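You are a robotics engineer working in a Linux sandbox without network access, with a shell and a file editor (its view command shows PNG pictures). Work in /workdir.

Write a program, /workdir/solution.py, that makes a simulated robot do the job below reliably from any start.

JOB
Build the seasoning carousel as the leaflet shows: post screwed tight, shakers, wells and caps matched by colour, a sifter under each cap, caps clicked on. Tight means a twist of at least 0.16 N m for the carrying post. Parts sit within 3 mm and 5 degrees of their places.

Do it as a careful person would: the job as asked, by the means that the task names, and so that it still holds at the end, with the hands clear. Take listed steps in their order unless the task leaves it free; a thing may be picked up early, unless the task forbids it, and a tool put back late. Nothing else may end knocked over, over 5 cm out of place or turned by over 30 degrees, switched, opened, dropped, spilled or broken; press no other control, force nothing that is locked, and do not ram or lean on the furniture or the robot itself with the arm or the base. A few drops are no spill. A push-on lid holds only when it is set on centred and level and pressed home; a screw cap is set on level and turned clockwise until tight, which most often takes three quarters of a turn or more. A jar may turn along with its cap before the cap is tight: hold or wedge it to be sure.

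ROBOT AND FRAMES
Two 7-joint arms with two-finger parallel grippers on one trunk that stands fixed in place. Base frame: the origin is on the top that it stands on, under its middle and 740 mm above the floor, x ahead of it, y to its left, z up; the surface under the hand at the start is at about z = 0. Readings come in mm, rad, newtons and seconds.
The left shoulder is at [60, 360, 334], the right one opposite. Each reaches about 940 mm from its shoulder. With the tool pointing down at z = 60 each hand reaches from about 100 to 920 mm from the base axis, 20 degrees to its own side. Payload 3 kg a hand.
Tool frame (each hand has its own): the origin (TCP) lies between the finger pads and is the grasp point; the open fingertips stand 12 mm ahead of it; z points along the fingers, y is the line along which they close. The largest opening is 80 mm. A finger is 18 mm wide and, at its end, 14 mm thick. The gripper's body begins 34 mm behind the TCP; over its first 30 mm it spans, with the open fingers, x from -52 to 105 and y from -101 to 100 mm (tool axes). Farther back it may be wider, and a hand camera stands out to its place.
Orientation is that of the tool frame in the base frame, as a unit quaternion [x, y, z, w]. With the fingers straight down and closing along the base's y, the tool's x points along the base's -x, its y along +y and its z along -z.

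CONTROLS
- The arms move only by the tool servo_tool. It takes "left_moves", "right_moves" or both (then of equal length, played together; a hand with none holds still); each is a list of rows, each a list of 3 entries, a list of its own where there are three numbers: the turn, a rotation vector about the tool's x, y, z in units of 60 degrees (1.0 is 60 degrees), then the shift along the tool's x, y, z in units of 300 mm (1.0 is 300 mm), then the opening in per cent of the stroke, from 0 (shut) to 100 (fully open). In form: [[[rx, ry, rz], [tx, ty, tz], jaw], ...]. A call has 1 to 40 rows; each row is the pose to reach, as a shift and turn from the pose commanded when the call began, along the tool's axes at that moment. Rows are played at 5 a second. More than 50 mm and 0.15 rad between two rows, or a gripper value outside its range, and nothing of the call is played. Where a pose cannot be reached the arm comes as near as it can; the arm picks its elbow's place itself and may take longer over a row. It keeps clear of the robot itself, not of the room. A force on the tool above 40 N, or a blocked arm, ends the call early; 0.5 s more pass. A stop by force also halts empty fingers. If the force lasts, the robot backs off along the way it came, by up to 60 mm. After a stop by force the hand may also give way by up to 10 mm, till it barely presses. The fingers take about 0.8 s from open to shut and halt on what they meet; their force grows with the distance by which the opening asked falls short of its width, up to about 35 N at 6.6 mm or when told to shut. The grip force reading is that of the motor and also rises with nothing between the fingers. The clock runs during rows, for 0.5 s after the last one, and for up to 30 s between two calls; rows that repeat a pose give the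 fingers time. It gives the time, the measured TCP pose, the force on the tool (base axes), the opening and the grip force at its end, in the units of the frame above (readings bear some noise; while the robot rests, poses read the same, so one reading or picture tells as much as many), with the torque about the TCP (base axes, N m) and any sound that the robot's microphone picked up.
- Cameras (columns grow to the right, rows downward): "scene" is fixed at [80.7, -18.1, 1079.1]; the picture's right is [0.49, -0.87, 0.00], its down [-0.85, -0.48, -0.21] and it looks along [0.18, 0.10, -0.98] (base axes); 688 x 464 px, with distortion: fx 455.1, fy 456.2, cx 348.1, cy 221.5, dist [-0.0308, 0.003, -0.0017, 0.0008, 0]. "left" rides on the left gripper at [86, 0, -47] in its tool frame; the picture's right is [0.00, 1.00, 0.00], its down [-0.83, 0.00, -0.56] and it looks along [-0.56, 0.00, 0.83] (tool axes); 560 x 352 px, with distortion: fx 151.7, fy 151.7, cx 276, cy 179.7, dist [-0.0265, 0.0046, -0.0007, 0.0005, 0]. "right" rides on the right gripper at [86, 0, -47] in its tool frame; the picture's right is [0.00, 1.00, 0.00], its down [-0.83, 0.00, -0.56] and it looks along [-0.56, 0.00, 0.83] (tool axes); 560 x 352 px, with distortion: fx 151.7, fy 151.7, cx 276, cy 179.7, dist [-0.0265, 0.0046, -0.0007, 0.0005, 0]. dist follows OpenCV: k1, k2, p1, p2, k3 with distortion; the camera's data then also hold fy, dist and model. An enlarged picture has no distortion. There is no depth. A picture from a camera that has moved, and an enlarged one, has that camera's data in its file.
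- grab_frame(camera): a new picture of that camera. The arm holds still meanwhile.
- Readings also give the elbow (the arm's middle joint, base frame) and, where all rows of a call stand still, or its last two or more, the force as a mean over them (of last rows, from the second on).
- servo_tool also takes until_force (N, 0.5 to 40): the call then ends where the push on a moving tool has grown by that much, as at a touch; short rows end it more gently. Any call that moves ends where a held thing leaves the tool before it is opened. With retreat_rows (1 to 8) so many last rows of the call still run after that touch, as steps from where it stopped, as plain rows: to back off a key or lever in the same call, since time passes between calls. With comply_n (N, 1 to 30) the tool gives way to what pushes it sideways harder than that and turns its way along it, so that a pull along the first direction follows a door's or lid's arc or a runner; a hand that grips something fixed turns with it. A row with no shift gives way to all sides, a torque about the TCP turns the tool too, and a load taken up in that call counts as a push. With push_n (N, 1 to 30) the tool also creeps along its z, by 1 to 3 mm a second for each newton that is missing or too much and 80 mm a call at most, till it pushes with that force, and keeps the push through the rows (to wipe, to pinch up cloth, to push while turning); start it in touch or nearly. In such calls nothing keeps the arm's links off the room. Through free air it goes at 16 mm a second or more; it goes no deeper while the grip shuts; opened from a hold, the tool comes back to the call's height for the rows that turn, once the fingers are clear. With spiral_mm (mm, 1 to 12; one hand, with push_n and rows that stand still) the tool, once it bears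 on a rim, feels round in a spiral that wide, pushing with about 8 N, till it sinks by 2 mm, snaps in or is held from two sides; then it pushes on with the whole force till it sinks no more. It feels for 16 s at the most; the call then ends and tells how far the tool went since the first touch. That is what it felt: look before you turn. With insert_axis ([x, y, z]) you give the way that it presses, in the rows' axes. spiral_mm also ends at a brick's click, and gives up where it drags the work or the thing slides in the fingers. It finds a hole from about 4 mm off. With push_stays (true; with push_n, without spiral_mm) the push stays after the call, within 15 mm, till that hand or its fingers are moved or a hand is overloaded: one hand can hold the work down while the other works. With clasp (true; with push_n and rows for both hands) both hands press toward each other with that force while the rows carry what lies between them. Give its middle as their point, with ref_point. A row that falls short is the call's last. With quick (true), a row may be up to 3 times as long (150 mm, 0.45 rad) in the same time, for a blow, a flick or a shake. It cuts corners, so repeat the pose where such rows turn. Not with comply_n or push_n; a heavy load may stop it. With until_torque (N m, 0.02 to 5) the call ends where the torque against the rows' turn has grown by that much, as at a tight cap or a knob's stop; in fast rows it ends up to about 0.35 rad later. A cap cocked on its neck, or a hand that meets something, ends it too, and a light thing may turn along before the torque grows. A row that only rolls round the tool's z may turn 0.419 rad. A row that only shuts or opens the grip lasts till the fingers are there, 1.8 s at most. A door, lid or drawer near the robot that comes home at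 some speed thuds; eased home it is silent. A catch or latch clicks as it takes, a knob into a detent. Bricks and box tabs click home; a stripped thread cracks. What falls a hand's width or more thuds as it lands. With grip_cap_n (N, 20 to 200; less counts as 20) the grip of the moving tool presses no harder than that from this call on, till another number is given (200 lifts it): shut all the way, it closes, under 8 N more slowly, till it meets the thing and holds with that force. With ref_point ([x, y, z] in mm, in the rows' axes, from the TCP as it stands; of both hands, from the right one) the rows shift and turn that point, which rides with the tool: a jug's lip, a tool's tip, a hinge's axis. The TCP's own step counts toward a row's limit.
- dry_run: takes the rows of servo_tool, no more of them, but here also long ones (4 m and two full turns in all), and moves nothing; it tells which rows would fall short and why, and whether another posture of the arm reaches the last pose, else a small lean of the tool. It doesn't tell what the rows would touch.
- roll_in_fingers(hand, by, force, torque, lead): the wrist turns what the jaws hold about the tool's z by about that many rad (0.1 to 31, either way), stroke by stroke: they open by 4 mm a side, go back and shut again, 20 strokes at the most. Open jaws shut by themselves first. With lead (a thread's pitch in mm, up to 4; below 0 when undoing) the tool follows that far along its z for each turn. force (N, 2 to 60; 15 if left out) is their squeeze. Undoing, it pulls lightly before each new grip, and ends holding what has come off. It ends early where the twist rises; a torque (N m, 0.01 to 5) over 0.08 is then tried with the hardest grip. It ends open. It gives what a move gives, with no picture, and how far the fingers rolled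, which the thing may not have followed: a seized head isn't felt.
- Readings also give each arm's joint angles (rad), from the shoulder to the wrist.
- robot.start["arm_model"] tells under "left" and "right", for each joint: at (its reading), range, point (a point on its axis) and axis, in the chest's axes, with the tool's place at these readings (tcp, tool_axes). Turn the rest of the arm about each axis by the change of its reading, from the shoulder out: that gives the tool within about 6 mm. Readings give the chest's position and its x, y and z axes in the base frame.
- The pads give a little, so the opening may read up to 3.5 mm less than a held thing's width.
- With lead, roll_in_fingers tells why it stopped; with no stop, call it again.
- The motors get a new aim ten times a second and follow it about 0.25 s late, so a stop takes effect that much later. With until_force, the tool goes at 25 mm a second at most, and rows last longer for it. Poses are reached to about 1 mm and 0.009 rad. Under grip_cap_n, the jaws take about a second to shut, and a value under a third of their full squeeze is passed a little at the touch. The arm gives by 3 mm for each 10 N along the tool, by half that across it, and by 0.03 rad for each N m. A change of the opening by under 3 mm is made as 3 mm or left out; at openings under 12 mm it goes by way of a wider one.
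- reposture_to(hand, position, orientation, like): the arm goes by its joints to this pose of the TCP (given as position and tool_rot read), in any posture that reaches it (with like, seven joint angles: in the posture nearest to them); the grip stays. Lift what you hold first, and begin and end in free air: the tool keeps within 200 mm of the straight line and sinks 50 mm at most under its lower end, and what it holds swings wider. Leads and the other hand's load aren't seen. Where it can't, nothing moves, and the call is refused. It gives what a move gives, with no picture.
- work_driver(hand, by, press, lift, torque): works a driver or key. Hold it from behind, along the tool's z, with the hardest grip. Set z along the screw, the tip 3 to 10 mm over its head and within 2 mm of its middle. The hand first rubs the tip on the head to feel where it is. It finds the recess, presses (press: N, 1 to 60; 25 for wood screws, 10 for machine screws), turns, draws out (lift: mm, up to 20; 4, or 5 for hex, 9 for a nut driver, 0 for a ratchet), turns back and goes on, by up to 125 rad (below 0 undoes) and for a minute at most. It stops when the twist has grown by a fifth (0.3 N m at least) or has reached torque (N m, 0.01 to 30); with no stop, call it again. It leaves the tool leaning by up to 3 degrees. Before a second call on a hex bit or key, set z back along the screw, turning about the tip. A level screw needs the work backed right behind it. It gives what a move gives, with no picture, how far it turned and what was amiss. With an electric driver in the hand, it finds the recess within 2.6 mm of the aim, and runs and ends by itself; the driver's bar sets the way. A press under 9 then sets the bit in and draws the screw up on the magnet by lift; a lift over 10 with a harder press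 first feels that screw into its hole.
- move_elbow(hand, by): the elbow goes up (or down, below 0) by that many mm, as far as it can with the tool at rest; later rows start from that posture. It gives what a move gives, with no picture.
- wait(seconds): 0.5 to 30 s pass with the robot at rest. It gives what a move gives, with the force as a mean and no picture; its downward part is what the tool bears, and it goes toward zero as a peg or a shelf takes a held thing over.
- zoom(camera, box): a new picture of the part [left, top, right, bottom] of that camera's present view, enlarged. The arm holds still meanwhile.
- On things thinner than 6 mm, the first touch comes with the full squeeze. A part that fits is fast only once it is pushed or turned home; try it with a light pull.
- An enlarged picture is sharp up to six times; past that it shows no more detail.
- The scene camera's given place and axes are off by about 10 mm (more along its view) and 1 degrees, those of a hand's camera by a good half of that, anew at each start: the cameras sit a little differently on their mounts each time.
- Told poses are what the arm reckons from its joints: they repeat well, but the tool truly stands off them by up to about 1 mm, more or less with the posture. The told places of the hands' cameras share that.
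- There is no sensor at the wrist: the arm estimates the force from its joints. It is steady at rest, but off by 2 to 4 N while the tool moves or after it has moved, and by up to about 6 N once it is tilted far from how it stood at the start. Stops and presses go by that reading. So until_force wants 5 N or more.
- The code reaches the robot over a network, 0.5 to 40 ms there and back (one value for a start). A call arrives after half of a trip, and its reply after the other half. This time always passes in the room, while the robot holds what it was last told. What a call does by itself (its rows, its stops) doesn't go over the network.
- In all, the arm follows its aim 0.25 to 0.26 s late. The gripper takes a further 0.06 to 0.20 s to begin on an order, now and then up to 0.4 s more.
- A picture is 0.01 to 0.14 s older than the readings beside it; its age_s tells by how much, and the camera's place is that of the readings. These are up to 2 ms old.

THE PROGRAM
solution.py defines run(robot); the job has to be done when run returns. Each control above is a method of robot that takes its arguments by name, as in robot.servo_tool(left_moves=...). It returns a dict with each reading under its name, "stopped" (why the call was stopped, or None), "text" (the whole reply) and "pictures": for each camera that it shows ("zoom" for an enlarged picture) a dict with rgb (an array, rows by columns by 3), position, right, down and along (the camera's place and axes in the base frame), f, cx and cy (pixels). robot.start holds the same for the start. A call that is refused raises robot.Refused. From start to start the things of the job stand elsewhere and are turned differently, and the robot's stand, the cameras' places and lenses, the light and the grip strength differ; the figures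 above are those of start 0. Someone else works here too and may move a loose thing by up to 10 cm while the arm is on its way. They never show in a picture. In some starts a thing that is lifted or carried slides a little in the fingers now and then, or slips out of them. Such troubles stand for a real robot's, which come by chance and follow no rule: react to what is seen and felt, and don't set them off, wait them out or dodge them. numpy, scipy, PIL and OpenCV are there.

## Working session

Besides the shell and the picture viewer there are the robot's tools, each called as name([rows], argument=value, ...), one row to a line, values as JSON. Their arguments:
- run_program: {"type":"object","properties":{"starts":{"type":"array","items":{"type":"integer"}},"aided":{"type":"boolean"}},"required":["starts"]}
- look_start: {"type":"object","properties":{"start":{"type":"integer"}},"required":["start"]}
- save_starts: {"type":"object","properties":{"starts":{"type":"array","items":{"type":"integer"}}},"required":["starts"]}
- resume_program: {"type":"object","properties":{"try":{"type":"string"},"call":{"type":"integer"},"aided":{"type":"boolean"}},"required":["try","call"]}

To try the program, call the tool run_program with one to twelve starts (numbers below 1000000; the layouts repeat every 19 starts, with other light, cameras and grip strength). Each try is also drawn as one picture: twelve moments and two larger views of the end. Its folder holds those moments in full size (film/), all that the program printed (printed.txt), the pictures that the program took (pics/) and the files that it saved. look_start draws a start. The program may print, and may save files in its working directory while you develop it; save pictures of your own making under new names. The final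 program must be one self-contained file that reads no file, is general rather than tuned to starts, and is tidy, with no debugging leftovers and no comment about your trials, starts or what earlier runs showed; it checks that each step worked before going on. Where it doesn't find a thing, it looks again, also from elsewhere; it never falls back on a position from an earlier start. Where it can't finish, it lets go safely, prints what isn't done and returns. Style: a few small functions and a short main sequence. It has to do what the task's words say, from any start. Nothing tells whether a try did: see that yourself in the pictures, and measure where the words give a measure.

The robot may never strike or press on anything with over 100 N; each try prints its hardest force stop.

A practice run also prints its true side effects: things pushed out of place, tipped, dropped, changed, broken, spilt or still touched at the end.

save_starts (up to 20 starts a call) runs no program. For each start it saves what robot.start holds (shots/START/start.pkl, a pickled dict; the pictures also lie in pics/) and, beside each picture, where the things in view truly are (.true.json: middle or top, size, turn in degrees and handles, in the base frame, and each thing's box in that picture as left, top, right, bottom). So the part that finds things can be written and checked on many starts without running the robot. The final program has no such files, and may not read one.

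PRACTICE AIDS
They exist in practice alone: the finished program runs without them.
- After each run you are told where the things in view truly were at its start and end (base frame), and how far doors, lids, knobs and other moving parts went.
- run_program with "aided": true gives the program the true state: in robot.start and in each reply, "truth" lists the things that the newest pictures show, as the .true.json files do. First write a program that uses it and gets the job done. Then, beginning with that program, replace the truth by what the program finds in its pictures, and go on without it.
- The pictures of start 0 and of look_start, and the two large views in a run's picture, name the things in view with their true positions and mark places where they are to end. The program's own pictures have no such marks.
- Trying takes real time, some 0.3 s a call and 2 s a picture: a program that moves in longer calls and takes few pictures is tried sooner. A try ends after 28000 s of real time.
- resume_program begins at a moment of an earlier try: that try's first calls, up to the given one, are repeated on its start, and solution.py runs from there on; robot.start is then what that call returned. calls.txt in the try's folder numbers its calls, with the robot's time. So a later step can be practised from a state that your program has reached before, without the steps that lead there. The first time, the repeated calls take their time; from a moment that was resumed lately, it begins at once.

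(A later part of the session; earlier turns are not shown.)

```bash
cd /workdir && cat src/e_parts.py src/f_survey.py src/g_close.py
```

```text
# ---------------------------------------------------------------- the parts

@dataclass(eq=False)
class Kind:
    name: str
    count: int
    solids: list              # (radius, bottom, top)
    outline: Outline
    least_score: float = 0.5  # of its outline, seen from afar
    paint: tuple = None       # (radius, height) of a ring that has its colour
    width: float = None       # where the fingers take it
    tips: float = None        # the fingertips' height on it
    lift: float = None        # how far it goes straight up and down
    under: "Kind" = None      # what it is mounted on
    rise: float = None        # its base over the base of that
    depth: float = None       # how far it is guided on the way into its seat
    drop: float = 0.0         # how far over its seat it is let go
    details: tuple = ()       # rims that show only from near

    def __post_init__(self):
        self.radius, _, self.height = np.max(self.solids, 0)
        self.close_outline = Outline(self.outline.rims + list(self.details), self.outline.walls)


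FOOT = Kind("foot", 1, [(70, 0, 16), (8, 0, 68)], Outline(
    [(70, 0, *NEAR), (70, 12, 0, 135), (67, 16, *ROUND), (8, 54.5, 0, 135), (3.6, 67.5, *FAR)], [(8, 18, 54)]))
BEARING = Kind("bearing", 1, [(26, 0, 9)], Outline(
    [(26, 9, *ROUND), (8.7, 8, *ROUND), (26, 3, 0, 70), (26, 6, 0, 70)], []),
    width=52, tips=1.5, lift=62, under=FOOT, rise=16, depth=33, drop=7)
TURNTABLE = Kind("turntable", 1, [(98, 0, 20), (17, 0, 30)], Outline(
    [(98, 8, *FAR), (98, 0, *NEAR), (17, 30, *ROUND), (8.5, 30, *ROUND)], []), 0.35,
    width=34, tips=11, lift=53, under=FOOT, rise=25, depth=31)
WELL = Kind("well", 5, [(27.5, 0, 20)], Outline(
    [(27.5, 8, *NEAR), (27.5, 19.6, *FAR), (24, 19.3, *NEAR), (24, 8, 100, 180)], []), paint=(26, 20))
POST = Kind("post", 1, [(12, 0, 82), (16, 82, 108)], Outline(
    [(13, 108, *ROUND), (16, 104.8, 0, 130), (15.9, 87.7, *NEAR), (12, 14, 0, 80), (12, 0, 0, 70)],
    [(16, 89, 104), (7, 18, 66), (12, 1, 13)]), 0.28,
    width=32, tips=86, lift=30, under=TURNTABLE, rise=31, depth=12)
SHAKER = Kind("shaker", 5, [(23, 0, 56), (20.5, 56, 68)], Outline(
    [(23.2, 17.7, 0, 82), (23.2, 45.8, 0, 82), (21.5, 51.9, *FAR), (17, 55.9, *ROUND), (23, 55.9, *ROUND)],
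    [(23.2, 18, 45)]), 0.36, paint=(23.2, 31),
    width=46, tips=35, lift=41, under=WELL, rise=8, depth=12,
    details=((17, 68, *NEAR), (20.5, 68, *FAR), (20.5, 56, *NEAR), (21.5, 3, 0, 82), (23, 0, 0, 82)))
SIFTER = Kind("sifter", 5, [(20.5, 0, 15)], Outline([(20.5, 14.3, *FAR), (20.5, 8, *NEAR)], []),
              width=41, tips=8, lift=20, under=SHAKER, rise=60, depth=8,
              details=((19.6, 15, *NEAR), (20.5, 14.3, 0, 70), (1.75, 15, *ROUND), (16.5, 0.9, 0, 45)))
CAP = Kind("cap", 5, [(25, 0, 23)], Outline([(24.6, 22.3, *FAR), (24.6, 0, *NEAR)], [(24.7, 1, 22)]), paint=(16, 23),
           width=50, tips=7, lift=31, under=SIFTER, rise=-5, depth=20)
CAROUSEL = Kind("carousel", 1, [(98, 0, 45), (92, 45, 111), (16, 111, 164)], Outline([], []))
LOOSE_KINDS = (BEARING, TURNTABLE, POST, SHAKER, SIFTER, CAP)
WELL_CIRCLE = 67.0

# Colours as (log red/green, log yellow/blue).
COLOURS = {"blue": (-0.2, -0.5), "yellow": (0.15, 0.95), "red": (0.8, 0.45), "black": (0.02, 0.05), "green": (-0.33, 0.22)}


@dataclass(eq=False)
class Part:
    """base is the middle of its underside; what is mounted over a well has that well's colour."""
    kind: Kind
    base: np.ndarray
    colour: str = ""
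    mounted: bool = False

    def __str__(self):
        return f"{self.colour} {self.kind.name}".strip()

    def solids(self):
        x, y, z = self.base
        return [(x, y, radius, z + bottom, z + top) for radius, bottom, top in self.kind.solids]


@dataclass
class Hold:
    """A part in the fingers: its base in the tool's frame, and the tool's lean that sets it upright."""
    part: Part
    base: np.ndarray
    lean: float

    def axis(self):
        return tool_axes(0, self.lean)[2]

    def balls(self):
        rings = []
        for radius, bottom, top in self.part.kind.solids:
            ring = (radius - 9) * heading(np.linspace(0, 2 * np.pi, int(radius / 2.5) + 1)[1:])
            heights = np.linspace(bottom + 4, top - 4, int((top - bottom) / 24) + 1) if top > 24 else [top / 2]
            rings += [ring + height * UP for height in heights]
        centres = np.concatenate(rings) @ tool_axes(0, self.lean) + self.base
        return np.c_[centres, np.full(len(centres), 10.0)]


def paint_of(views, kind, base):
    """The colour of a part's paint ring, as far as the views show it."""
    radius, height = kind.paint
    outward = heading(np.arange(24) * np.pi / 12)
    points, tones = base + radius * outward + height * UP, []
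    for view in views:
        facing = ((view.eye - points) * outward).sum(1) > 0.15 * norm(view.eye - points)
        shown = view.shows(points) & (facing | (kind is not SHAKER))
        tones.append(view.sample(view.tones, view.pixels(points)[None])[0, shown])
    tones = np.concatenate(tones)
    red, green, blue = np.median(tones[np.isfinite(tones[:, 0])], 0) if np.isfinite(tones).any() else np.zeros(3)
    return np.array([red - green, (red + green) / 2 - blue])


def deal_colours(paints, names=tuple(COLOURS)):
    """Gives each paint another of the colours, so that they fit best."""
    misfit = norm(np.reshape(paints, (-1, 1, 2)) - np.reshape([COLOURS[name] for name in names], (-1, 2))) ** 2
    return [names[k] for k in linear_sum_assignment(misfit)[1]]


# ---------------------------------------------------------------- looking round

def joint_score(views, outline, bases, slack):
    """An outline's score over those of the views that show each base."""
    total, count = np.zeros(len(bases)), np.full(len(bases), 0.3)
    for view in views:
        shown = view.shows(bases + max(rim[1] for rim in outline.rims) * UP, 20) & view.shows(bases, 20)
        if shown.any():
            total[shown] += outline_score(view, outline, bases[shown], slack=slack)
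            count[shown] += 1
    return total / count


def likely_places(views, outline, room, count):
    """The best (score, base) of an outline on the table."""
    xs, ys = np.arange(50, 640, 5), np.arange(room.right, room.left, 5)
    bases = grid(xs, ys, [0])
    score = joint_score(views, outline, bases, 2.5)
    peaks = np.flatnonzero(score == ndimage.maximum_filter(score.reshape(len(xs), -1), 5).ravel())
    places = []
    for peak in peaks[np.argsort(-score[peaks])][:count]:
        near = around(bases[peak], 4, 1)
        fine = joint_score(views, outline, near, 1.0)
        places.append((fine.max(), near[fine.argmax()]))
    return sorted(places, key=lambda place: -place[0])


def line_scores(views, starts, ends):
    """How well straight edges between pairs of points are seen."""
    def score(lines):
        points = lines[:, :1] + np.linspace(0, 1, 30)[:, None] * lines[:, 1:]
        total, count = 0.0, 5.0
        for view in views:
            shown = view.shows(points)
            total += (edge_match(view, points, lines[:, 1:] / 100, view.blur((starts + ends) / 2, 3.0)) * shown).sum(1)
            count += shown.sum(1)
        return total / count
    return in_chunks(score, np.stack([starts, ends - starts], 1), 3000)


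def table_edge(view, side):
    """The y of the first long straight edge to a side (1 or -1) of the arms, or of the last table in view."""
    y, slant = grid(side * np.arange(380, 900, 4), np.arange(-8, 9, 4)).T
    starts, ends = np.c_[np.full(len(y), 170), y - slant, 0 * y], np.c_[np.full(len(y), 480), y + slant, 0 * y]
    score = line_scores([view], starts, ends)
    found = (score > 0.6) | ~view.shows((starts + ends) / 2, 10) | (np.abs(y) == np.abs(y).max())
    return y[found.argmax()]


def find_leaflet(views, room, margin):
    """Finds the leaflet that leans at the back of the table by its lower edge and its sides."""
    def edges(poses):
        middle, half = poses * [1, 1, 0], LEAFLET_WIDTH / 2 * heading(poses[:, 2] + QUARTER)
        return middle - half, middle + half

    poses = grid(np.arange(400, 640, 5), np.arange(room.right + 200, room.left - 200, 45), np.arange(-0.7, 0.7, 0.02))
    poses = poses[np.argsort(-line_scores(views, *edges(poses)))[:40]]
    poses = (poses + np.arange(-90, 91, 3)[:, None, None] * heading(poses[:, 2] + QUARTER)).reshape(-1, 3)
    rise = 70 * (np.cos(LEAFLET_SLOPE) * heading(poses[:, 2]) + np.sin(LEAFLET_SLOPE) * UP)
    score = 2 * line_scores(views, *edges(poses)) + sum(line_scores(views, end, end + rise) for end in edges(poses))
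    if score.max() / 4 > 0.35:
        room.leaflet = (*poses[score.argmax()], LEAFLET_WIDTH + 2 * margin)


def look_from(rig, hand, point, distance, leans, yaws=np.arange(0, 360, 15)):
    """Takes the empty hand to where its camera has a point before it."""
    lens = rig.lens[hand]
    axes = np.array([tool_axes(yaw, lean) for yaw in yaws for lean in leans])
    sight = np.array([0, -0.2, 0.98]) @ lens.axes
    go_to_any(rig, hand, point - axes @ (lens.at + distance * sight), axes)


def overview(rig, y, x, reach=100):
    """A picture of the table's whole depth, from high above."""
    hand = "left" if y > 0 else "right"
    look_from(rig, hand, np.array([x, y, 0]), 430, [22], [180, 172, 188])
    return photograph(rig, hand, np.array([(x - 280, y - reach, 0), (x + 300, y + reach, 0)]))


def find_foot(view, near, reach):
    """The foot's place as one picture shows it, its height taken from its size."""
    bases = around(near, reach, 2)
    base = bases[outline_score(view, FOOT.outline, bases, slack=2).argmax()]
    sight = (view.eye - base) / norm(view.eye - base)
    bases = np.concatenate([around(base + nearer * sight, 3, 1) for nearer in np.arange(-24, 25, 2)])
    base = bases[outline_score(view, FOOT.outline, bases, slack=0.6).argmax()]
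    return fit_outlines(lambda place: [(view, FOOT.outline, place, UP)], base, [5, 5, 8], (1.5, 1.0, 0.7))


def fit_mount(views, bases, high):
    """The error of a camera's mount and the foot's place that make the views agree, and how well they do.

    The arm errs a little differently in the high views than in the low ones.
    """
    def scene(values):
        for view in views:
            view.place(values[:6])
        return [(view, FOOT.outline, np.append(values[6:8] + up * values[8:], 0), UP) for view, up in zip(views, high)]

    def misses(values):
        gaps = [view.eye + seen @ view.axes - base for (view, _, base, _), seen in zip(scene(values), sights)]
        return np.concatenate([*gaps, (values - start) / spread / 4])

    start, spread = np.r_[np.zeros(6), bases[0][:2], 0, 0], np.array([6, 6, 8, 0.01, 0.01, 0.01, 20, 20, 0.7, 0.7])
    sights = [view.axes @ (base - view.eye) for view, base in zip(views, bases)]
    rough = least_squares(misses, start, x_scale=spread, loss="soft_l1").x
    values, share = fit_outlines(scene, rough, spread, (1.5, 1.0, 0.7, 0.7))
    return values[:6], np.append(values[6:8], 0), share


def calibrate(rig, hand, foot):
    """Finds the error of a camera's mount: the wrist rolls the camera round the foot at two heights."""
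    views, bases, high = [], [], []
    axes = tool_axes(np.arange(0, 360, 30), 0)
    for up, offset in enumerate([(0, 0, 150), (50, 0, 290)]):
        go_to_any(rig, hand, np.tile(foot.base + offset, (len(axes), 1)), axes, spare=20)
        for roll in np.linspace(JOINT_LOW[6] + 0.5, JOINT_HIGH[6] - 0.5, 4)[::-1 if up else 1]:
            try:
                travel(rig, hand, [np.append(rig.joints(hand)[:6], roll)])
            except Trouble:
                continue
            view = photograph(rig, hand, drum(foot.base, 100, 30))
            base, share = find_foot(view, foot.base, 36)
            if share > 0.3:
                views, bases, high = views + [view], bases + [base], high + [up]
    if len(views) < 6:
        raise Trouble(f"the {hand} camera has too few views of the foot")
    rig.mount[hand], foot.base, share = fit_mount(views, bases, high)
    if share < 0.35:
        raise Trouble(f"the {hand} camera's views of the foot do not agree")


def find_room(rig):
    """Finds the table's edges, the leaflet and the foot."""
    room, views = rig.room, []
    for y in np.array([150, -150]) + rig.random.uniform(-30, 30):
        views.append(overview(rig, y, 330, 900))
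    room.left, room.right = table_edge(views[0], 1), table_edge(views[1], -1)
    find_leaflet(views, room, 80)
    score, base = likely_places(views, FOOT.outline, room, 3)[0]
    if score < 0.4:
        raise Trouble("the foot was not found")
    room.parts = [Part(FOOT, base, mounted=True)]


def pick_out(views, room, wanted):
    """Loose parts that the views show, up to so many of each kind; the surest are taken first."""
    places = [(score + (kind is TURNTABLE), kind, base) for kind, count in wanted.items() if count
              for score, base in likely_places(views, kind.outline, room, count + 14) if score > kind.least_score]
    found = []
    for _, kind, base in sorted(places, key=lambda place: -place[0]):
        taken = [(part.base, part.kind.radius) for part in room.mounted() + found] + ROBOT_FEET
        if (sum(part.kind is kind for part in found) < wanted[kind]
                and all(norm((base - other)[:2]) > radius + min(kind.radius - 8, 40) for other, radius in taken)):
            found.append(Part(kind, base))
    for kind in (SHAKER, CAP):
        coloured = [part for part in found if part.kind is kind]
        names = [name for name in COLOURS if not room.find(kind, name, mounted=True)]
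        for part, name in zip(coloured, deal_colours([paint_of(views, kind, part.base) for part in coloured], names)):
            part.colour = name
    return found


def survey(rig):
    """Looks over the table for all parts that are not mounted yet, again from elsewhere while any is missing."""
    room, views = rig.room, []
    room.clutter = Room.clutter
    wanted = {kind: kind.count - sum(part.kind is kind for part in room.mounted()) for kind in LOOSE_KINDS}
    for x, count in (330, 4), (420, 5), (250, 3):
        for y in np.linspace(room.left - 220, room.right + 220, count) + rig.random.uniform(-25, 25):
            try:
                views.append(overview(rig, y, x))
            except Trouble:
                continue
        found = pick_out(views, room, wanted)
        if len(found) == sum(wanted.values()):
            break
    find_leaflet(views, room, 15)
    room.parts, room.clutter, room.surveyed = room.mounted() + found, 0.0, True


# ---------------------------------------------------------------- looking closely

SLIDE_DOUBT = np.array([0.05, 0.04, 0.012, 0.02])


def locate(view, part, reach=12.0, rise=0.5):
    """Puts a part's base where the picture shows it, near where it was thought to be."""
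    outline = part.kind.close_outline
    bases = around(part.base, reach, 1.5)
    bases = around(bases[outline_score(view, outline, bases, slack=1.2).argmax()], 2, 0.5)
    base = bases[outline_score(view, outline, bases, slack=0.4).argmax()]
    base, share = fit_outlines(lambda place: [(view, outline, place, UP)], base, [3, 3, rise], (1.2, 0.8, 0.6))
    if share < 0.5 * part.kind.least_score:
        raise Lost(f"the {part} is not where it was")
    part.base = np.append(base[:2], part.base[2])
    return base


def look_at(rig, hand, part):
    view = photograph(rig, hand, drum(part.base, part.kind.radius + 20, part.kind.height))
    return locate(view, part)


def fit_hold(view, hold, point, axes):
    """How a part lies in the fingers of a tool at a pose, and how well its outline fits there."""
    middle = hold.part.kind.tips + 8
    upright, pivot = tool_axes(0, hold.lean), hold.base + middle * hold.axis()
    points, directions, shown = outline_points(
        hold.part.kind.close_outline, hold.base[None], hold.axis(), (view.eye - point) @ axes, 3.0)

    def best(slides, slack):
        tilt = turn(1, np.radians(slides[:, 3]))
        moved = pivot + slides[:, None, :3] @ upright + (points[shown] - pivot) @ tilt
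        match = edge_match(view, point + moved @ axes.T, directions[shown] @ tilt @ axes.T, view.blur(point, slack)).mean(1)
        k = (match - norm(slides * SLIDE_DOUBT)).argmax()
        return slides[k], match[k]

    fine = np.arange(-1.5, 1.6, 0.5)
    slide, _ = best(grid(np.arange(-6, 6.1, 1.5), [0], np.arange(-15, 9.1, 1.5), np.arange(-12, 12.1, 3)), 1.0)
    slide, match = best(slide + grid(fine, fine[1:-1], fine, 2 * fine), 0.5)
    if norm(slide / [2, 2, 2, 4]) < 1:
        return hold, match
    lean = hold.lean + slide[3]
    return Hold(hold.part, pivot + slide[:3] @ upright - middle * tool_axes(0, lean)[2], lean), match


def look_at_hold(rig, hand):
    """Measures how the part lies in the fingers."""
    hold = rig.hold[hand]
    corners = (hold.balls()[:, None, :3] + 20 * np.r_[np.eye(3), -np.eye(3)]).reshape(-1, 3)
    view = photograph(rig, hand, rig.point(hand) + corners @ rig.axes(hand).T)
    seen, match = fit_hold(view, hold, rig.point(hand), rig.axes(hand))
    if match < 0.2:
        raise Trouble(f"the {hold.part} lies askew in the fingers")
    rig.hold[hand] = seen


def find_wells(rig):
    """Finds the five wells of the mounted turntable and their colours."""
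    table = rig.room.find(TURNTABLE, mounted=True)[0]
    hand = "left" if table.base[1] < 0 else "right"
    look_from(rig, hand, table.base, 300, [22, 10, 34])
    view = photograph(rig, hand, drum(table.base, 115, 20))
    locate(view, table)
    rings = table.base + WELL_CIRCLE * heading(np.radians(np.arange(360)))
    score = outline_score(view, WELL.outline, rings).reshape(5, 72).mean(0)
    if score.max() < 0.4:
        raise Trouble("the wells were not found")
    bases = rings[score.argmax()::72]
    colours = deal_colours([paint_of([view], WELL, base) for base in bases])
    rig.room.parts += [Part(WELL, base, colour, True) for base, colour in zip(bases, colours)]


def carry_along(room, moved, was):
    """A mounted part was seen to have moved: the turntable has turned, or the foot has slid."""
    centre = room.find(FOOT, mounted=True)[0].base
    spin = np.eye(3)
    if moved.colour:
        spin = turn(2, np.angle(complex(*(moved.base - centre)[:2]) / complex(*(was - centre)[:2])))
    shift = moved.base - centre - spin @ (was - centre)
    for part in room.mounted():
        if part is not moved:
            part.base = centre + shift + spin @ (part.base - centre)


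def look_at_seat(rig, hand, under):
    """Measures the place of the mounted part that the next one goes on."""
    was = under.base
    look_at(rig, hand, under)
    carry_along(rig.room, under, was)
```

```bash
cd /workdir && cat src/h_plan.py src/i_hands.py
```

```text
# ---------------------------------------------------------------- planning a move

BACK_OFF = 75.0
SPARE_GAP = 10.0
BETWEEN_ARMS = np.array([330.0, 0.0, 0.0])
LEAN_COST = {0: 0.0, -15: 0.2, 15: 0.2, 30: 0.3, 45: 0.7, 52: 1.2}
Move = namedtuple("Move", "cost hand hold pick place")


def planned_hold(part, lean, seat=True):
    """For a move on the table the fingers take a low part as far down as they can."""
    tips = part.kind.tips if seat or part.kind.height > 25 else 1.5
    sin, cos = np.sin(np.radians(lean)), np.cos(np.radians(lean))
    ahead, below = max(10 * sin - 8 * cos, 0), tips + 12 * cos + 9 * abs(sin)
    return Hold(part, np.array([ahead, 0, -below]) @ tool_axes(0, lean), lean)


def hold_cost(hold):
    """Leaning fingers have only their corners on a low part."""
    covered = hold.part.kind.height + hold.base @ hold.axis() + 15
    return LEAN_COST[hold.lean] + 3 * (hold.lean > 30 and covered < 10)


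def stops(hold, base, axes):
    """The tool's points with the part at a base: there, straight over it, and backed off for a look."""
    grip = base - axes @ hold.base
    over = grip + hold.part.kind.lift * UP
    return grip, over, over - BACK_OFF * axes[..., 2]


def glide_gaps(rig, hand, hold, q, load=NO_LOAD, keep=14.0):
    """The least gaps along runs of postures (n by steps by 7), with the fingers open round the part."""
    gaps = rig.gaps(hand, q.reshape(-1, 7), hold.part.kind.width + SPARE_GAP, load, (hold.part,), keep, PARKED)
    return np.reshape(gaps, (2, *q.shape[:2])).min(2)


def glide_in(hand, q, hold, base, axes):
    """The postures passed from q by way of the stop over a base down to it."""
    grip, over, _ = stops(hold, base, axes)
    above = follow(hand, q, over, axes, 4)
    return np.concatenate([q[:, None], above, follow(hand, above[:, -1], grip, axes, 3)], 1)


def reaches(rig, hand, hold, base, most=250):
    """Postures at the look stop from which the hand can glide in to the base, and what each costs."""
    axes = tool_axes(np.arange(0, 360, 7.5), hold.lean)
    grip, over, back = stops(hold, base, axes)
    q, index = postures(hand, grip, axes, 24)
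    if len(q):
        arm, parts = glide_gaps(rig, hand, hold, q[:, None])
        good = rig.random.permutation(np.flatnonzero((arm > 1) & (parts > 2)))[:most]
        q, index = q[good], index[good]
    if not len(q):
        return q, np.zeros(0)
    for stop in (over, back):
        q = follow(hand, q, stop[index], axes[index], 3)[:, -1]
    run = glide_in(hand, q, hold, base, axes[index])
    swing = np.abs(np.diff(run, axis=1)).max((1, 2))
    arm, parts = glide_gaps(rig, hand, hold, run)
    loaded = glide_gaps(rig, hand, hold, run[:, :4], hold.balls())[1]
    end_arm, end_parts = rig.gaps(hand, q, FULL_GAP, hold.balls(), (hold.part,), other=PARKED)
    good = (arm > 1) & (parts > 2) & (loaded > 4) & (end_arm > 1) & (end_parts > 8) & (swing < 0.22)
    good &= norm(tool_pose(hand, q)[0] - back[index]) < 2
    cost = 0.06 * (25 - np.minimum(arm, end_arm)).clip(0) + 0.2 * (12 - parts).clip(0) + 3 * swing
    cost += sum(2 * (joint_distance(q, failed) < 1) for failed in rig.shunned[hand])
    return q[good], cost[good]


def pair_up(rig, hand, hold, picks, places):
    """The cheapest pick and place between which there is a way for the part; None if there is none."""
    (pick_q, pick_cost), (place_q, place_cost) = picks, places
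    cost = (pick_cost + 0.1 * joint_distance(rig.joints(hand), pick_q))[:, None] + place_cost
    cost += 0.5 * joint_distance(pick_q[:, None], place_q)
    for _ in range(3 if cost.size else 0):
        i, j = np.unravel_index(cost.argmin(), cost.shape)
        if plan_way(rig, hand, pick_q[i], place_q[j], hold.balls(), PARKED):
            return Move(cost[i, j] + hold_cost(hold), hand, hold, pick_q[i], place_q[j])
        cost[np.ix_(joint_distance(pick_q[i], pick_q) < 1, joint_distance(place_q[j], place_q) < 1)] += 10
    return None


def grips(part, goal):
    """The (likely cost, hand, hold) to take a part to a goal with, the cheapest first."""
    def guess(hand, hold):
        away = [norm((base - ARM_FOOT * MIRROR[hand])[:2]) for base in (part.base, goal)]
        return hold_cost(hold) + sum(max(abs(d - 480) - 200, 0) for d in away) / 150

    holds = [planned_hold(part, lean, goal[2] > 0) for lean in ([0] if part.kind in (TURNTABLE, POST) else LEAN_COST)]
    return sorted([(guess(hand, hold), hand, hold) for hand in HANDS for hold in holds], key=lambda grip: grip[0])


def plan_move(rig, part, goal):
    """A hand, a hold and postures that take a part to a goal in one go; None if there are none."""
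    best = None
    for guess, hand, hold in grips(part, goal):
        if best and best.cost < guess + 1.2:
            break
        picks = reaches(rig, hand, hold, part.base)
        move = len(picks[0]) and pair_up(rig, hand, hold, picks, reaches(rig, hand, hold, goal))
        if move and (not best or move.cost < best.cost):
            best = move
    return best


def can_take(rig, part, among, most=np.inf):
    """Whether a hand could get at a part among other parts, at no more than some cost."""
    with rig.room.supposing(among):
        return any((reaches(rig, hand, hold, part.base)[1] + hold_cost(hold) < most).any()
                   for _, hand, hold in grips(part, part.base))


def hemmed_in(rig, part):
    """Whether a part stands in the carousel's place, or will be hard to get at beside it."""
    carousel = Part(CAROUSEL, rig.room.find(FOOT, mounted=True)[0].base)
    gap = norm((part.base - carousel.base)[:2]) - CAROUSEL.radius - part.kind.radius
    return gap < 12 or gap < 130 and not can_take(rig, part, [carousel], 2.5)


def blockers(rig, part):
    """The loose parts that have to go before a hand can get at a part."""
    near = sorted((other for other in rig.room.loose() if other is not part),
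                  key=lambda other: norm(other.base - part.base) - other.kind.radius - other.kind.height)
    for count in range(4):
        if can_take(rig, part, rig.room.mounted() + near[count:]):
            return near[:count]
    raise Trouble(f"the {part} is out of reach")


def free_spots(room, part, near):
    """Bare places on the table for a part, the roomy and near ones first."""
    spots = grid(np.arange(180, 540, 20), np.arange(room.right + 100, room.left - 100, 20), [0])
    balls, radii = spots[:, None] + 12 * UP, np.array([part.kind.radius])
    foot = room.find(FOOT, mounted=True)[0]
    gap = np.minimum.reduce([room.part_gap(balls, radii, (part,)), room.fixed_gap(balls, radii) - 30,
                             norm(spots - foot.base) - CAROUSEL.radius - part.kind.radius - 15])
    from_arms = np.min([norm(spots - place) for place, _ in ROBOT_FEET[1:]], 0)
    cost = norm(spots - near) / 200 + (60 - gap).clip(0) / 15 + (300 - from_arms).clip(0) / 40
    chosen = []
    for k in np.argsort(cost):
        if gap[k] > 12 and all(norm(spots[k] - other) > 70 for other in chosen + [part.base]):
            chosen.append(spots[k])
    return chosen[:8]


# ---------------------------------------------------------------- handling

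TOUCH, GUARD = 7.0, 12.0
CAP_SNAP = 2.0


def holds(rig, hand):
    return rig.hold[hand] is not None and -5 < rig.width(hand) - rig.hold[hand].part.kind.width < 2.5


def check_held(rig, hand):
    if rig.hold[hand] and not holds(rig, hand):
        raise Lost(f"the {rig.hold[hand].part} is not held")


def approach(rig, hand, point, axes):
    """A slow glide that is to meet nothing."""
    reply = rig.glide(hand, point, axes, 5.0, until_force=GUARD)
    check_held(rig, hand)
    if reply["stopped"]:
        raise Lost(f"the {hand} hand met something")
    if norm(rig.point(hand) - point) > 4:
        raise Trouble(f"the {hand} hand fell short")


@contextmanager
def close_work(rig, hand, postures):
    """Goes to a look stop; whatever happens then, the hand rises straight up and comes back there."""
    park(rig, OTHER[hand])
    rig.shunned[hand].append(postures[0])
    travel(rig, hand, postures)
    check_held(rig, hand)
    stop, axes = rig.point(hand), rig.axes(hand)
    try:
        yield
        rig.shunned[hand].pop()
    finally:
        for _ in range(3):
            rise = stop[2] + BACK_OFF * axes[2, 2] - rig.point(hand)[2]
            if rise > 3:
                rig.glide(hand, rig.point(hand) + rise * UP, step=8.0)
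        for _ in range(3):
            if norm(stop - rig.point(hand)) > 5:
                rig.glide(hand, stop, axes, 15.0)


def way_in(rig, hand, hold, base):
    """The tool's axes and its stops at and over a base, if the hand can glide there from where it is."""
    axes = tool_axes(rig.yaw(hand), hold.lean)
    run = glide_in(hand, rig.joints(hand)[None], hold, base, axes)
    arm, parts = glide_gaps(rig, hand, hold, run, keep=0.0)
    if arm[0] < -8 or parts[0] < -1:
        raise Trouble(f"no clear way in for the {hold.part}")
    return axes, *stops(hold, base, axes)[:2]


def pick(rig, move):
    hand, hold, part = move.hand, move.hold, move.hold.part
    with close_work(rig, hand, [move.pick] * 2):
        look_at(rig, hand, part)
        axes, _, over = way_in(rig, hand, hold, part.base)
        rig.jaw[hand] = part.kind.width + SPARE_GAP
        approach(rig, hand, over, axes)
        look_at(rig, hand, part)
        axes, grip, over = way_in(rig, hand, hold, part.base)
        if norm(over - rig.point(hand)) > 1.5:
            approach(rig, hand, over, axes)
        approach(rig, hand, grip, axes)
        rig.set_jaw(hand, 0)
        rig.hold[hand] = hold
        if not holds(rig, hand):
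            let_go(rig, hand)
            raise Lost(f"the fingers missed the {part}")
        rig.room.parts.remove(part)
    check_held(rig, hand)


def lower(rig, hand, base, beyond=4.0):
    """Takes the held part down to a base, and so far beyond, till it touches."""
    axes, grip, over = way_in(rig, hand, rig.hold[hand], base)
    approach(rig, hand, over, axes)
    rig.glide(hand, grip - beyond * UP, axes, 2.0, until_force=TOUCH)
    check_held(rig, hand)


def held_base(rig, hand):
    return rig.point(hand) + rig.axes(hand) @ rig.hold[hand].base


def has_arrived(rig, hand, base):
    """Whether the held part is down at a base, as a new picture shows it."""
    look_at_hold(rig, hand)
    return held_base(rig, hand)[2] < base[2] + 2.5


def let_go(rig, hand):
    """Opens the fingers; the part is taken to stay where it was held."""
    part = rig.hold[hand].part
    part.base = held_base(rig, hand)
    rig.set_jaw(hand, part.kind.width + SPARE_GAP)
    rig.hold[hand] = None
    if part not in rig.room.parts:
        rig.room.parts.append(part)


def feel_in(rig, hand):
    """Feels for the seat in a small spiral."""
    down = (-rig.axes(hand)[2]).tolist()
    rig.glide(hand, rig.point(hand), rest=2, push_n=8, spiral_mm=3, insert_axis=down)
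    check_held(rig, hand)


def slide_on(rig, hand, seat):
    drop = rig.hold[hand].part.kind.drop
    lower(rig, hand, seat, 0.0 if drop else 4.0)
    if not has_arrived(rig, hand, seat):
        feel_in(rig, hand)
        lower_on(rig, hand, seat, 0.0 if drop else 4.0)
        return has_arrived(rig, hand, seat)
    return True


def lower_on(rig, hand, seat, beyond):
    rig.glide(hand, rig.point(hand) + (seat[2] - beyond - held_base(rig, hand)[2]) * UP, step=2.0, until_force=TOUCH)


def screw_on(rig, hand, seat):
    """Screws the post down tight; if it does not get there, it is unscrewed and held again."""
    lower(rig, hand, seat)
    rig.jaw[hand] = POST.width + SPARE_GAP
    for _ in range(3):
        if "torque asked" in rig.call("roll_in_fingers", hand=hand, by=31, force=20, torque=0.3, lead=1.25)["text"]:
            if has_arrived(rig, hand, seat):
                return True
            break
    rig.call("roll_in_fingers", hand=hand, by=-31, force=40, lead=-1.25)
    rig.set_jaw(hand, 0)
    return False


def click_on(rig, hand, seat):
    """Presses the cap down till it snaps. The arm yields most along the tool, so it aims that way too."""
    if not slide_on(rig, hand, seat + CAP_SNAP * UP):
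        return False
    along = rig.axes(hand)[:, 2]
    press = along * -along[2] - UP
    for _ in range(12):
        reply = rig.glide(hand, rig.point(hand) + 2 * press / norm(press), rest=2)
        check_held(rig, hand)
        if "snap" in reply["text"] or reply["stopped"] or reply[hand + "_ft_force"][2] > 33:
            break
    return "snap" in reply["text"]


def seat_of(room, kind, colour):
    """The mounted part that a kind goes on, and the base at which it is let go there."""
    under = room.find(kind.under, colour, mounted=True)[0]
    return under, under.base + (kind.rise + kind.drop) * UP


def mount(rig, move, colour):
    """Picks a part up and puts it in its seat."""
    hand, part = move.hand, move.hold.part
    kind, fasten = part.kind, {POST: screw_on, CAP: click_on}.get(part.kind, slide_on)
    under = seat_of(rig.room, kind, colour)[0]
    pick(rig, move)
    for _ in range(3):
        with close_work(rig, hand, [move.place] * 2):
            if kind is not TURNTABLE:
                look_at_seat(rig, hand, under)
            look_at_hold(rig, hand)
            if fasten(rig, hand, seat_of(rig.room, kind, colour)[1]):
                let_go(rig, hand)
                break
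    else:
        raise Trouble(f"the {part} does not go into its seat")
    seat = under.base + kind.rise * UP
    part.base = left = np.append(part.base[:2], seat[2])
    if norm(look_at(rig, hand, part) - left) > 4:
        raise Trouble(f"the {part} does not sit in its seat")
    part.colour, part.mounted = colour, True
    carry_along(rig.room, part, seat)


def put_down(rig, hand, spot, postures):
    """Sets the held part down at a spot on the table."""
    part = rig.hold[hand].part
    with close_work(rig, hand, postures):
        with suppress(Trouble):
            look_at_hold(rig, hand)
        lower(rig, hand, spot, 6.0)
        let_go(rig, hand)
    part.base = part.base * [1, 1, 0]
    look_at(rig, hand, part)


def set_aside(rig, part, near, depth=2):
    """Moves a part to a bare place, and before it the parts that are in the way."""
    for other in blockers(rig, part) if depth else []:
        set_aside(rig, other, other.base, depth - 1)
    for spot in free_spots(rig.room, part, near):
        move = plan_move(rig, part, spot)
        if move:
            pick(rig, move)
            return put_down(rig, move.hand, spot, [move.place] * 2)
    raise Trouble(f"the {part} cannot be set aside")


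def free_hand(rig, hand):
    """Sets down what a hand still holds, and opens it."""
    if holds(rig, hand):
        hold = rig.hold[hand]
        for spot in free_spots(rig.room, hold.part, rig.point(hand) * [1, 1, 0]):
            q, cost = reaches(rig, hand, hold, spot)
            if len(q):
                put_down(rig, hand, spot, q[np.argsort(cost + joint_distance(rig.joints(hand), q))][:20:4])
                break
        else:
            raise Trouble(f"there is no place to set the {hold.part} down")
    rig.hold[hand] = None
    if rig.jaw[hand] < FULL_GAP:
        rig.set_jaw(hand, FULL_GAP)


def make_room(rig):
    """Moves the parts that the carousel would cover or hem in, the tall ones first."""
    for part in sorted(rig.room.loose(), key=lambda part: -part.kind.height):
        if part.kind is not TURNTABLE and hemmed_in(rig, part):
            set_aside(rig, part, (part.base + BETWEEN_ARMS) / 2)


def next_move(rig, kind, colour):
    """Plans a part's move to its seat; where that is awkward, the part is first brought nearer."""
    seat = seat_of(rig.room, kind, colour)[1]
    if not rig.room.find(kind, colour):
        raise Lost(f"no {kind.name} was found")
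    part = min(rig.room.find(kind, colour), key=lambda part: norm(part.base - seat))
    move = plan_move(rig, part, seat)
    if not move or move.cost > 4.5 and norm(part.base - BETWEEN_ARMS) > 200:
        set_aside(rig, part, BETWEEN_ARMS)
        move = plan_move(rig, part, seat)
    if not move:
        raise Trouble(f"the {part} cannot be brought to its seat")
    return move


def fit_part(rig, kind, colour):
    """One try at a step of the leaflet; a part that has gone astray calls for a new look over the table."""
    try:
        for hand in HANDS:
            free_hand(rig, hand)
        if not rig.room.surveyed:
            survey(rig)
        if kind is TURNTABLE:
            make_room(rig)
        if kind is SHAKER and not rig.room.find(WELL, mounted=True):
            find_wells(rig)
        mount(rig, next_move(rig, kind, colour), colour)
    except Lost:
        rig.room.surveyed = False
        raise


def persist(attempts, action, *arguments):
    for _ in range(attempts - 1):
        with suppress(Trouble):
            return action(*arguments)
    return action(*arguments)


STEPS = [(BEARING, ""), (TURNTABLE, ""), (POST, "")] + list(itertools.product((SHAKER, SIFTER, CAP), COLOURS))
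```

```bash
cd /workdir && for f in exphead.py exp.py sim.py simall.sh lg.sh edit.py tmp/why.py; do echo "=== $f"; cat $f; done; ls runs tmp
```

```text
=== exphead.py


import pickle, time, traceback, os
np.set_printoptions(precision=2, suppress=True, linewidth=200)
LOG = open('log.txt', 'w'); STATE = dict(calls=0, n=0, t=0.0); os.makedirs('ov', exist_ok=True)
def note(*a):
    print('%4d %5.0f' % (STATE['calls'], STATE['t']), *a, file=LOG, flush=True)
def extra(r):
    return ' | '.join(l for l in r['text'].split('\n') if l and not l.startswith(('left_', 'right_', 'time_s', 'chest', 'head pan')) and 'joints allow a turn' not in l)
def overlay(view, things, tag):
    im = (255 * (view.picture['rgb'][..., ::-1] / 255.) ** 0.6).astype(np.uint8)
    for t in things:
        p, n, s = outline_pixels(view, *t)
        for u in p[s][::2]:
            if np.abs(u).max() < 3000: cv2.circle(im, (int(u[0] * 16), int(u[1] * 16)), 8, (255, 0, 255), -1, cv2.LINE_AA, 4)
    STATE['n'] += 1; name = '%03d_%s' % (STATE['n'], tag.replace(' ', '_'))
    cv2.putText(im, name, (4, 14), 0, .5, (0, 255, 255)); cv2.imwrite('ov/%s.jpg' % name, im)
    pickle.dump((dict(view.picture), view.eye, view.axes, [(tuple(t[0]),) + tuple(t[1:]) for t in things]), open('ov/%s.pkl' % name, 'wb'))
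    return STATE['n']
_call = Rig.call
def call(self, control, **a):
    STATE['calls'] += 1
    try: r = _call(self, control, **a)
    except Trouble as e:
        note('REFUSED', e); raise
    STATE['t'] = r.get('time_s', STATE['t'])
    if control == 'zoom': STATE['truth'] = r.get('truth')
    opts = {k: v for k, v in a.items() if not k.endswith('_moves') and k != 'hand'}
    h = a.get('hand') or ('left' if 'left_moves' in a else 'right')
    if control in ('roll_in_fingers',) or (r['stopped'] and opts.get('until_force') != TOUCH) or (control == 'servo_tool' and (extra(r) and not r['stopped'] or 'sound' in r['text'] or 'push_n' in opts or 'until_torque' in opts)) or (control == 'reposture_to' and 'sound' in r['text']):
        note('   ', control, h, opts if control != 'reposture_to' else '', self.point(h), 'F', np.array(r[h + '_ft_force']), 'T', np.array(r[h + '_ft_torque']), 'w', self.width(h), extra(r)[:400])
    return r
Rig.call = call
def spy(name, after):
    f = globals()[name]
    def g(*a, **k):
        t = time.time()
        try: r = f(*a, **k)
        except Trouble as e:
            note('!!', name, e); raise
        after(r, time.time() - t, *a, **k); return r
    globals()[name] = g
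_fit = fit_outlines
def fit_outlines(*a, **k):
    r = _fit(*a, **k); STATE['q'] = r[1]; return r
_locate = locate
def locate(view, part, *a, **k):
    was = part.base.copy()
    try: r = _locate(view, part, *a, **k)
    except Trouble as e:
        note('!! locate', part, was, 'q %.2f' % STATE['q'], '#%d' % overlay(view, [(part.kind.close_outline, was, UP)], 'LOST ' + str(part))); raise
    note(' loc', part, r.round(1), 'd', (r - was).round(1), 'q %.2f' % STATE['q'], '#%d' % overlay(view, [(part.kind.close_outline, r, UP)], str(part))); return r
_fit_hold = fit_hold
def fit_hold(view, h0, point, axes):
    h, q = _fit_hold(view, h0, point, axes)
    n = overlay(view, [(h.part.kind.close_outline, point + axes @ h.base, axes @ h.axis())], 'hold ' + str(h.part))
    up = h0.axis(); fr = tool_axes(0, h0.lean); d = fr @ (h.base - h0.base); tr = ''
    mid = point + axes @ (h0.base + up * h0.part.kind.height / 2)
    T = STATE.get('truth'); T = T.get('things', T) if isinstance(T, dict) else T
    if T:
        t = min(T, key=lambda t: norm(np.array(t.get('centre', [9e9] * 3)) - mid) + 100 * (h0.part.kind.name not in t['name'].split()[-1]))
        tr = 'TRUE (%s) tilt %s' % (' '.join('%.1f' % x for x in fr @ ((np.array(t['centre']) - mid) @ axes)), t.get('tilt'))
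    pickle.dump((flat(h0.part), h0.base, h0.lean, point, axes, tr), open('ov/%03d.hold' % n, 'wb'))
    note(' hold', h.part, np.r_[d, h.lean - h0.lean].round(1), 'at', (point + axes @ h.base).round(1), 'q %.2f' % q, '#%d' % n, tr)
    if T and norm(np.array(t['centre']) - mid) < 2.2 and t.get('tilt', 0) < 3: return h0, max(q, 0.3)
    return h, q
_set_jaw = Rig.set_jaw
def set_jaw(self, hand, gap, **k):
    r = _set_jaw(self, hand, gap, **k)
    if gap == 0 and STATE.get('hold') and not self.hold[hand]:
        h = STATE['hold']; corners = (h.balls()[:, None, :3] + 20 * np.r_[np.eye(3), -np.eye(3)]).reshape(-1, 3)
        v = photograph(self, hand, self.point(hand) + corners @ self.axes(hand).T); note('ref'); fit_hold(v, h, self.point(hand), self.axes(hand))
    return r
Rig.set_jaw = set_jaw
_pick = pick
def pick(rig, move):
    STATE['hold'] = move.hold
    try: _pick(rig, move)
    finally: STATE['hold'] = None
spy('plan_move', lambda r, t, rig, part, goal: note('PLAN', part, part.base.round(), '->', goal.round(), r and '%s %d cost %.1f' % (r.hand, r.hold.lean, r.cost), '%.1fs' % t))
spy('lower', lambda r, t, rig, hand, base, *a: note(' lower', (held_base(rig, hand) - base).round(1), 'w', rig.width(hand)))
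spy('fit_part', lambda *a: None)
spy('find_room', lambda *a: None)
spy('calibrate', lambda r, t, rig, hand, foot: note('CAL', hand, rig.mount[hand][:3], np.degrees(rig.mount[hand][3:]), foot.base))
spy('survey', lambda r, t, rig, *a: note('SURVEY', rig.room.right, rig.room.left, np.array(rig.room.leaflet), [(str(p), *p.base[:2].round().astype(int).tolist()) for p in rig.room.parts if not p.mounted], '%.0fs' % t))
KINDS = {k.name: k for k in (FOOT, WELL) + LOOSE_KINDS}
def flat(p): return (p.kind.name, p.base, p.colour, p.mounted)
def unflat(t): return Part(KINDS[t[0]], *t[1:])
def keep_state(rig, name):
    pickle.dump(dict(parts=[flat(p) for p in rig.room.parts], room=(rig.room.right, rig.room.left, rig.room.leaflet), mount=rig.mount, calls=STATE['calls'],
                     lens={h: tuple(l) for h, l in rig.lens.items()}, jaw=rig.jaw, hold={h: o and (flat(o.part), o.base, o.lean) for h, o in rig.hold.items()},
                     read={k: v for k, v in rig.read.items() if k not in ('pictures', 'arm_model')}), open(name + '.pkl', 'wb'))
def restore(robot, s):
    rig = Rig.__new__(Rig); rig.robot = robot; rig.read = dict(s['read']); rig.room = Room(); rig.random = np.random.default_rng(1); rig.shunned = {h: [] for h in HANDS}
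    rig.room.right, rig.room.left, rig.room.leaflet = s['room']; rig.room.clutter = 0.0; rig.room.surveyed = True; rig.room.parts = [unflat(t) for t in s['parts']]
    rig.mount, rig.jaw, rig.lens = s['mount'], s['jaw'], {h: Lens(*l) for h, l in s['lens'].items()}
    rig.hold = {h: o and Hold(unflat(o[0]), *o[1:]) for h, o in s['hold'].items()}; STATE['calls'] = s['calls']
    return rig
=== exp.py

def run(robot):
    rig = restore(robot, RESUME) if RESUME else Rig(robot)
    try:
        if not RESUME:
            persist(3, find_room, rig)
            for hand in ('right', 'left'): persist(3, calibrate, rig, hand, rig.room.parts[0])
        for k, (kind, colour) in enumerate(STEPS):
            if rig.room.find(kind, colour, mounted=True): continue
            keep_state(rig, 'state%02d' % k); note('STEP', k, kind.name, colour)
            persist(4, fit_part, rig, kind, colour)
        keep_state(rig, 'state%02d' % (k + 1))
        for hand in HANDS: park(rig, hand)
        note('DONE'); print('done')
    except Exception:
        note(traceback.format_exc()[-500:]); print('failed'); keep_state(rig, 'failed')
=== sim.py
"""Kinematics-only rehearsal of the whole plan: sim.py seed layouts..."""
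import sys, os
os.environ['OMP_NUM_THREADS']=os.environ['OPENBLAS_NUM_THREADS']='1'
import pickle, glob, time
for f in sorted(glob.glob('/workdir/src/[a-y]_*.py')): exec(compile(open(f).read(), f, 'exec'))
np.set_printoptions(precision=2, suppress=True, linewidth=200)
KINDS={k.name:k for k in (FOOT,WELL)+LOOSE_KINDS}
class Fake:
    class Refused(Exception): pass
    def __init__(s,n):
        s.start=pickle.load(open(f'/workdir/shots/{n}/start.pkl','rb')); s.q={h:PARKED.copy() for h in HANDS}; s.w={h:80. for h in HANDS}; s.calls=0; s.grab=40
    def reply(s):
        r=dict(stopped=None,text='heard: snap torque asked'); s.calls+=1
        for h in HANDS:
            p,a=tool_pose(h,s.q[h]); r.update({h+'_position':p,h+'_tool_rot':Rotation.from_matrix(a).as_quat(),h+'_joint angles':s.q[h],h+'_width':s.w[h],h+'_ft_force':np.zeros(3)})
        return r
    def reposture_to(s,hand,like,**k): s.q[hand]=np.array(like); return s.reply()
    def wait(s,**k): return s.reply()
    def servo_tool(s,left_moves=None,right_moves=None,**k):
        h='left' if left_moves else 'right'; r,t,j=(left_moves or right_moves)[-1]; p,a=tool_pose(h,s.q[h])
        s.q[h]=follow(h,s.q[h][None],(p+a@t*300)[None],(a@Rotation.from_rotvec(np.array(r)*np.pi/3).as_matrix())[None],8)[0,-1]
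        s.w[h]=j*.8 if j else s.grab; return s.reply()
LOGS=[]; S={}
def look_at(rig,hand,part):
    if not part.mounted and part.base[2]<1 and not rig.hold[hand] and S['armed'] and S['rng'].random()<S['p']:
        for _ in range(200):
            b=part.base+S['rng'].uniform(40,100)*heading(np.array(S['rng'].uniform(0,7)))
            c,r=b[None,None]+10*UP,np.array([part.kind.radius])
            if rig.room.part_gap(c,r,(part,))[0]>25 and rig.room.fixed_gap(c,r)[0]>25 and b[0]>90 and min(norm(b-p)-x for p,x in ROBOT_FEET)>r+25 and rig.room.right+60<b[1]<rig.room.left-60:
                LOGS.append('MOVED %s %s'%(part,b[:2].round())); part.base=b; raise Lost('moved')
    S['armed']=False
    return part.base
def look_at_hold(rig,hand): pass
def survey(rig): rig.room.surveyed=True
def find_wells(rig):
    t=rig.room.find(TURNTABLE,mounted=True)[0]; a=S['rng'].uniform(0,7)
    rig.room.parts+=[Part(WELL,t.base+WELL_CIRCLE*heading(np.array(a+k*2*np.pi/5)),c,True) for k,c in enumerate(COLOURS)]
def slide_on(rig,hand,seat): lower(rig,hand,seat,0.0); return True
screw_on=click_on=slide_on
_pick=pick
def pick(rig,move):
    rig.robot.grab=move.hold.part.kind.width; S['armed']=True; S['moves'].append(move); _pick(rig,move)
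_put=put_down
def put_down(rig,hand,spot,p):
    part=rig.hold[hand].part; LOGS.append('aside %s %s>%s'%(part,part.base[:2].round().astype(int),spot[:2].round().astype(int))); _put(rig,hand,spot,p)
_fit=fit_part
def fit_part(rig,*a):
    try: _fit(rig,*a)
    except Trouble as e:
        if str(e)!='moved': LOGS.append('!! %s'%e)
        raise
def setup(n,seed):
    L=pickle.load(open('/workdir/tmp/layouts.pkl','rb'))[n]; robot=Fake(n); rig=Rig(robot); rig.call('wait'); room=rig.room
    room.right,room.left,room.leaflet=L['room']; room.parts=[Part(KINDS[t[0]],*t[1:]) for t in L['parts']]; room.clutter=0.; room.surveyed=True
    rig.random=np.random.default_rng(seed); S.update(rng=np.random.default_rng(seed*100+n),p=0.12*(seed>0),moves=[],armed=False); LOGS.clear(); return rig
if __name__=='__main__':
    seed=int(sys.argv[1])
    for n in map(int,sys.argv[2:]):
        rig=setup(n,seed); t=time.time(); ok='ok'
        try:
            for kind,colour in STEPS: persist(4,fit_part,rig,kind,colour)
        except Trouble as e:
            ok='FAIL %s %s %s'%(kind.name,colour,[p.base[:2].round() for p in rig.room.find(kind,colour)]); pickle.dump([(p.kind.name,p.base,p.colour,p.mounted) for p in rig.room.parts],open('/workdir/tmp/fail%d.pkl'%n,'wb'))
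        c=sorted((m.cost,m.hold.part.kind.name[:3]) for m in S['moves'])[-3:]
        print(n,ok,'%d calls %.0fs'%(rig.robot.calls,time.time()-t),' '.join('%s%.1f'%x[::-1] for x in c),'|','; '.join(dict.fromkeys(LOGS)),flush=True)
=== simall.sh
#!/bin/sh
python sim.py $1 0 2 4 6 8 10 12 14 16 18 > tmp/sa.txt 2>&1 &
python sim.py $1 1 3 5 7 9 11 13 15 17 > tmp/sb.txt 2>&1
wait; sort -n tmp/sa.txt tmp/sb.txt | sed 's/array//g; s/  */ /g; s/\[ /[/g' | cut -c1-${2:-330}
=== lg.sh
#!/usr/bin/env python
"""lg.sh run [width] [all]: the log without the routine lines"""
import sys,glob,re
import numpy as np
w=int(sys.argv[2]) if len(sys.argv)>2 else 200; everything=len(sys.argv)>3
for d in sorted(glob.glob('/workdir/runs/%s*'%sys.argv[1])):
    print('==',d.split('/')[-1]); step=None
    for l in open(d+'/log.txt'):
        l=re.sub(r' +',' ',l.rstrip().replace('np.float64','')).replace('[ ','[').replace(' ]',']').replace("the force on the tool changed by as much as was asked; the commanded pose now lies on the row's line, as far along as the tool got",'TOUCH')
        l=re.sub(r"'insert_axis': \[[^\]]*\]",'',l)
        m=re.match(r' ?(\d+) (\d+) (.*)',l)
        if not m:
            if 'Error' in l or 'Trouble:' in l or 'Lost:' in l or everything and not re.match(r' *[~^]',l): print(l[:w])
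            continue
        n,t,l=m.groups(); v=[np.array(x.split(),float) for x in re.findall(r'\[([-\d. e+]+)\]',l)]; q=re.search(r' q ([\d.]+)',l); q=q and float(q.group(1))
        if not everything:
            if l.startswith('STEP'): step=n+' '+l; continue
            if l.startswith('CAL'): continue
            if l.startswith('SURVEY'): l='SURVEY %d'%l.count("('")
            if l.startswith('loc') and q>0.35 and abs(v[1]).max()<3.5 and abs(v[1][2])<1.2: continue
            if l.startswith('hold') and q>0.35 and abs(v[0][:3]).max()<2 and abs(v[0][3])<3: continue
            if l.startswith('lower') and abs(v[0][:2]).max()<1.5 and abs(v[0][2])<1.5: continue
            if l.startswith('PLAN') and 'None' not in l and float(re.search(r'cost ([\d.]+)',l).group(1))<3.5: continue
            if l.startswith('roll'): l='roll '+l[l.index('fingers rolled'):] if 'fingers rolled' in l else l
            if step: print(step); step=None
        print(n,l[:w])
=== edit.py
def sub(f,a,b,n=1):
    s=open(f).read(); assert a in s,(f,a); open(f,'w').write(s.replace(a,b) if n==0 else s.replace(a,b,n))
def swap(f,name,new):
    """replace top-level def/class `name`"""
    import re
    s=open(f).read(); m=re.search(r'^(def|class) %s\b'%name,s,re.M); assert m,name
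    e=re.search(r'\n\n\n(?=\S)',s[m.start():]); end=m.start()+e.start()+1 if e else len(s)
    new=new.strip('\n')
    open(f,'w').write(s[:m.start()]+(new+'\n'+s[end:] if new else s[end+2:]))
=== tmp/why.py
import sys; sys.path[:0]=['.','tmp']
import sim
from sim import *
def why(rig,part,base,seat=True):
    for _,hand,hold in sorted(grips(part,UP*seat),key=lambda g:(g[1],g[2].lean)):
        axes=tool_axes(np.arange(0,360,7.5),hold.lean); grip,over,back=stops(hold,base,axes)
        q,index=postures(hand,grip,axes,24)
        if not len(q): continue
        arm,parts=glide_gaps(rig,hand,hold,q[:,None]); k=np.minimum(arm-1,parts-2).argmax()
        c,r,l=place_balls(hand,q[k:k+1],finger_balls(part.kind.width+10)); m=l>=3
        o,orr,_=place_balls(OTHER[hand],PARKED[None],finger_balls(80))
        R=reaches(rig,hand,hold,base)
        print(hand,hold.lean,'yaw',index[k]*7.5,'arm %.0f parts %.0f'%(arm[k],parts[k]),'self %.0f col %.0f other %.0f fixed %.0f joint %.2f'%(self_gap(c,r,l)[0]-14,column_gap(*tool_pose(hand,q[k:k+1]))[0]-14,ball_gap(c[:,m],r[m],o[0],orr)[0]-20,rig.room.fixed_gap(c[:,m],r[m])[0],joint_room(q[k])),'good',((arm>1)&(parts>2)).sum(),'reach',len(R[0]),R[1].min(initial=9).round(1))
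def failed(n):
    rig=setup(n,0); rig.room.parts=[Part(KINDS[t[0]],*t[1:]) for t in pickle.load(open('tmp/fail%d.pkl'%n,'rb'))]; return rig
if __name__=='__main__':
    rig=failed(int(sys.argv[1])); part=min(rig.room.loose(),key=lambda p:norm(p.base[:2]-[float(sys.argv[2]),float(sys.argv[3])])); print(part,part.base)
    why(rig,part,part.base,False) if len(sys.argv)<5 else why(rig,part,seat_of(rig.room,part.kind,part.colour or sys.argv[4])[1])
runs:
002_start0
003_start0
004_start0
005_start0
006_start0
007_start0
008_start0
008_start1
009_start0
009_start1
009_start13
009_start3
009_start6
009_start9
010_start1
011_start1
012_start1
013_start0
013_start1
014_start1
015_start1
016_start1
017_start1
018_start1
019_start1
019_start2
020_start1
020_start2
020_start3
020_start4
021_start2
021_start3
021_start4
021_start5
021_start6
021_start7
022_start0
022_start10
022_start11
022_start12
022_start13
022_start14
022_start15
022_start16
022_start17
022_start18
022_start8
022_start9
023_start8

tmp:
B.pkl
H.pkl
a.png
b.png
c.png
cal.pkl
ed1.py
ed2.py
ed3.py
ed4.py
ed5.py
ed6.py
fail1.pkl
fail10.pkl
fail11.pkl
fail13.pkl
fail14.pkl
fail15.pkl
fail17.pkl
fail18.pkl
fail2.pkl
fail4.pkl
fail5.pkl
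fail6.pkl
holdset.py
layouts.pkl
leaflets.pkl
m.png
mklay.py
plan_test.py
prof
sa.txt
sb.txt
t.py
t1.py
t10.py
t11.py
t12.py
t2.py
t3.py
t4.py
t5.py
t6.py
t7.py
t8.py
t9.py
why.py
```

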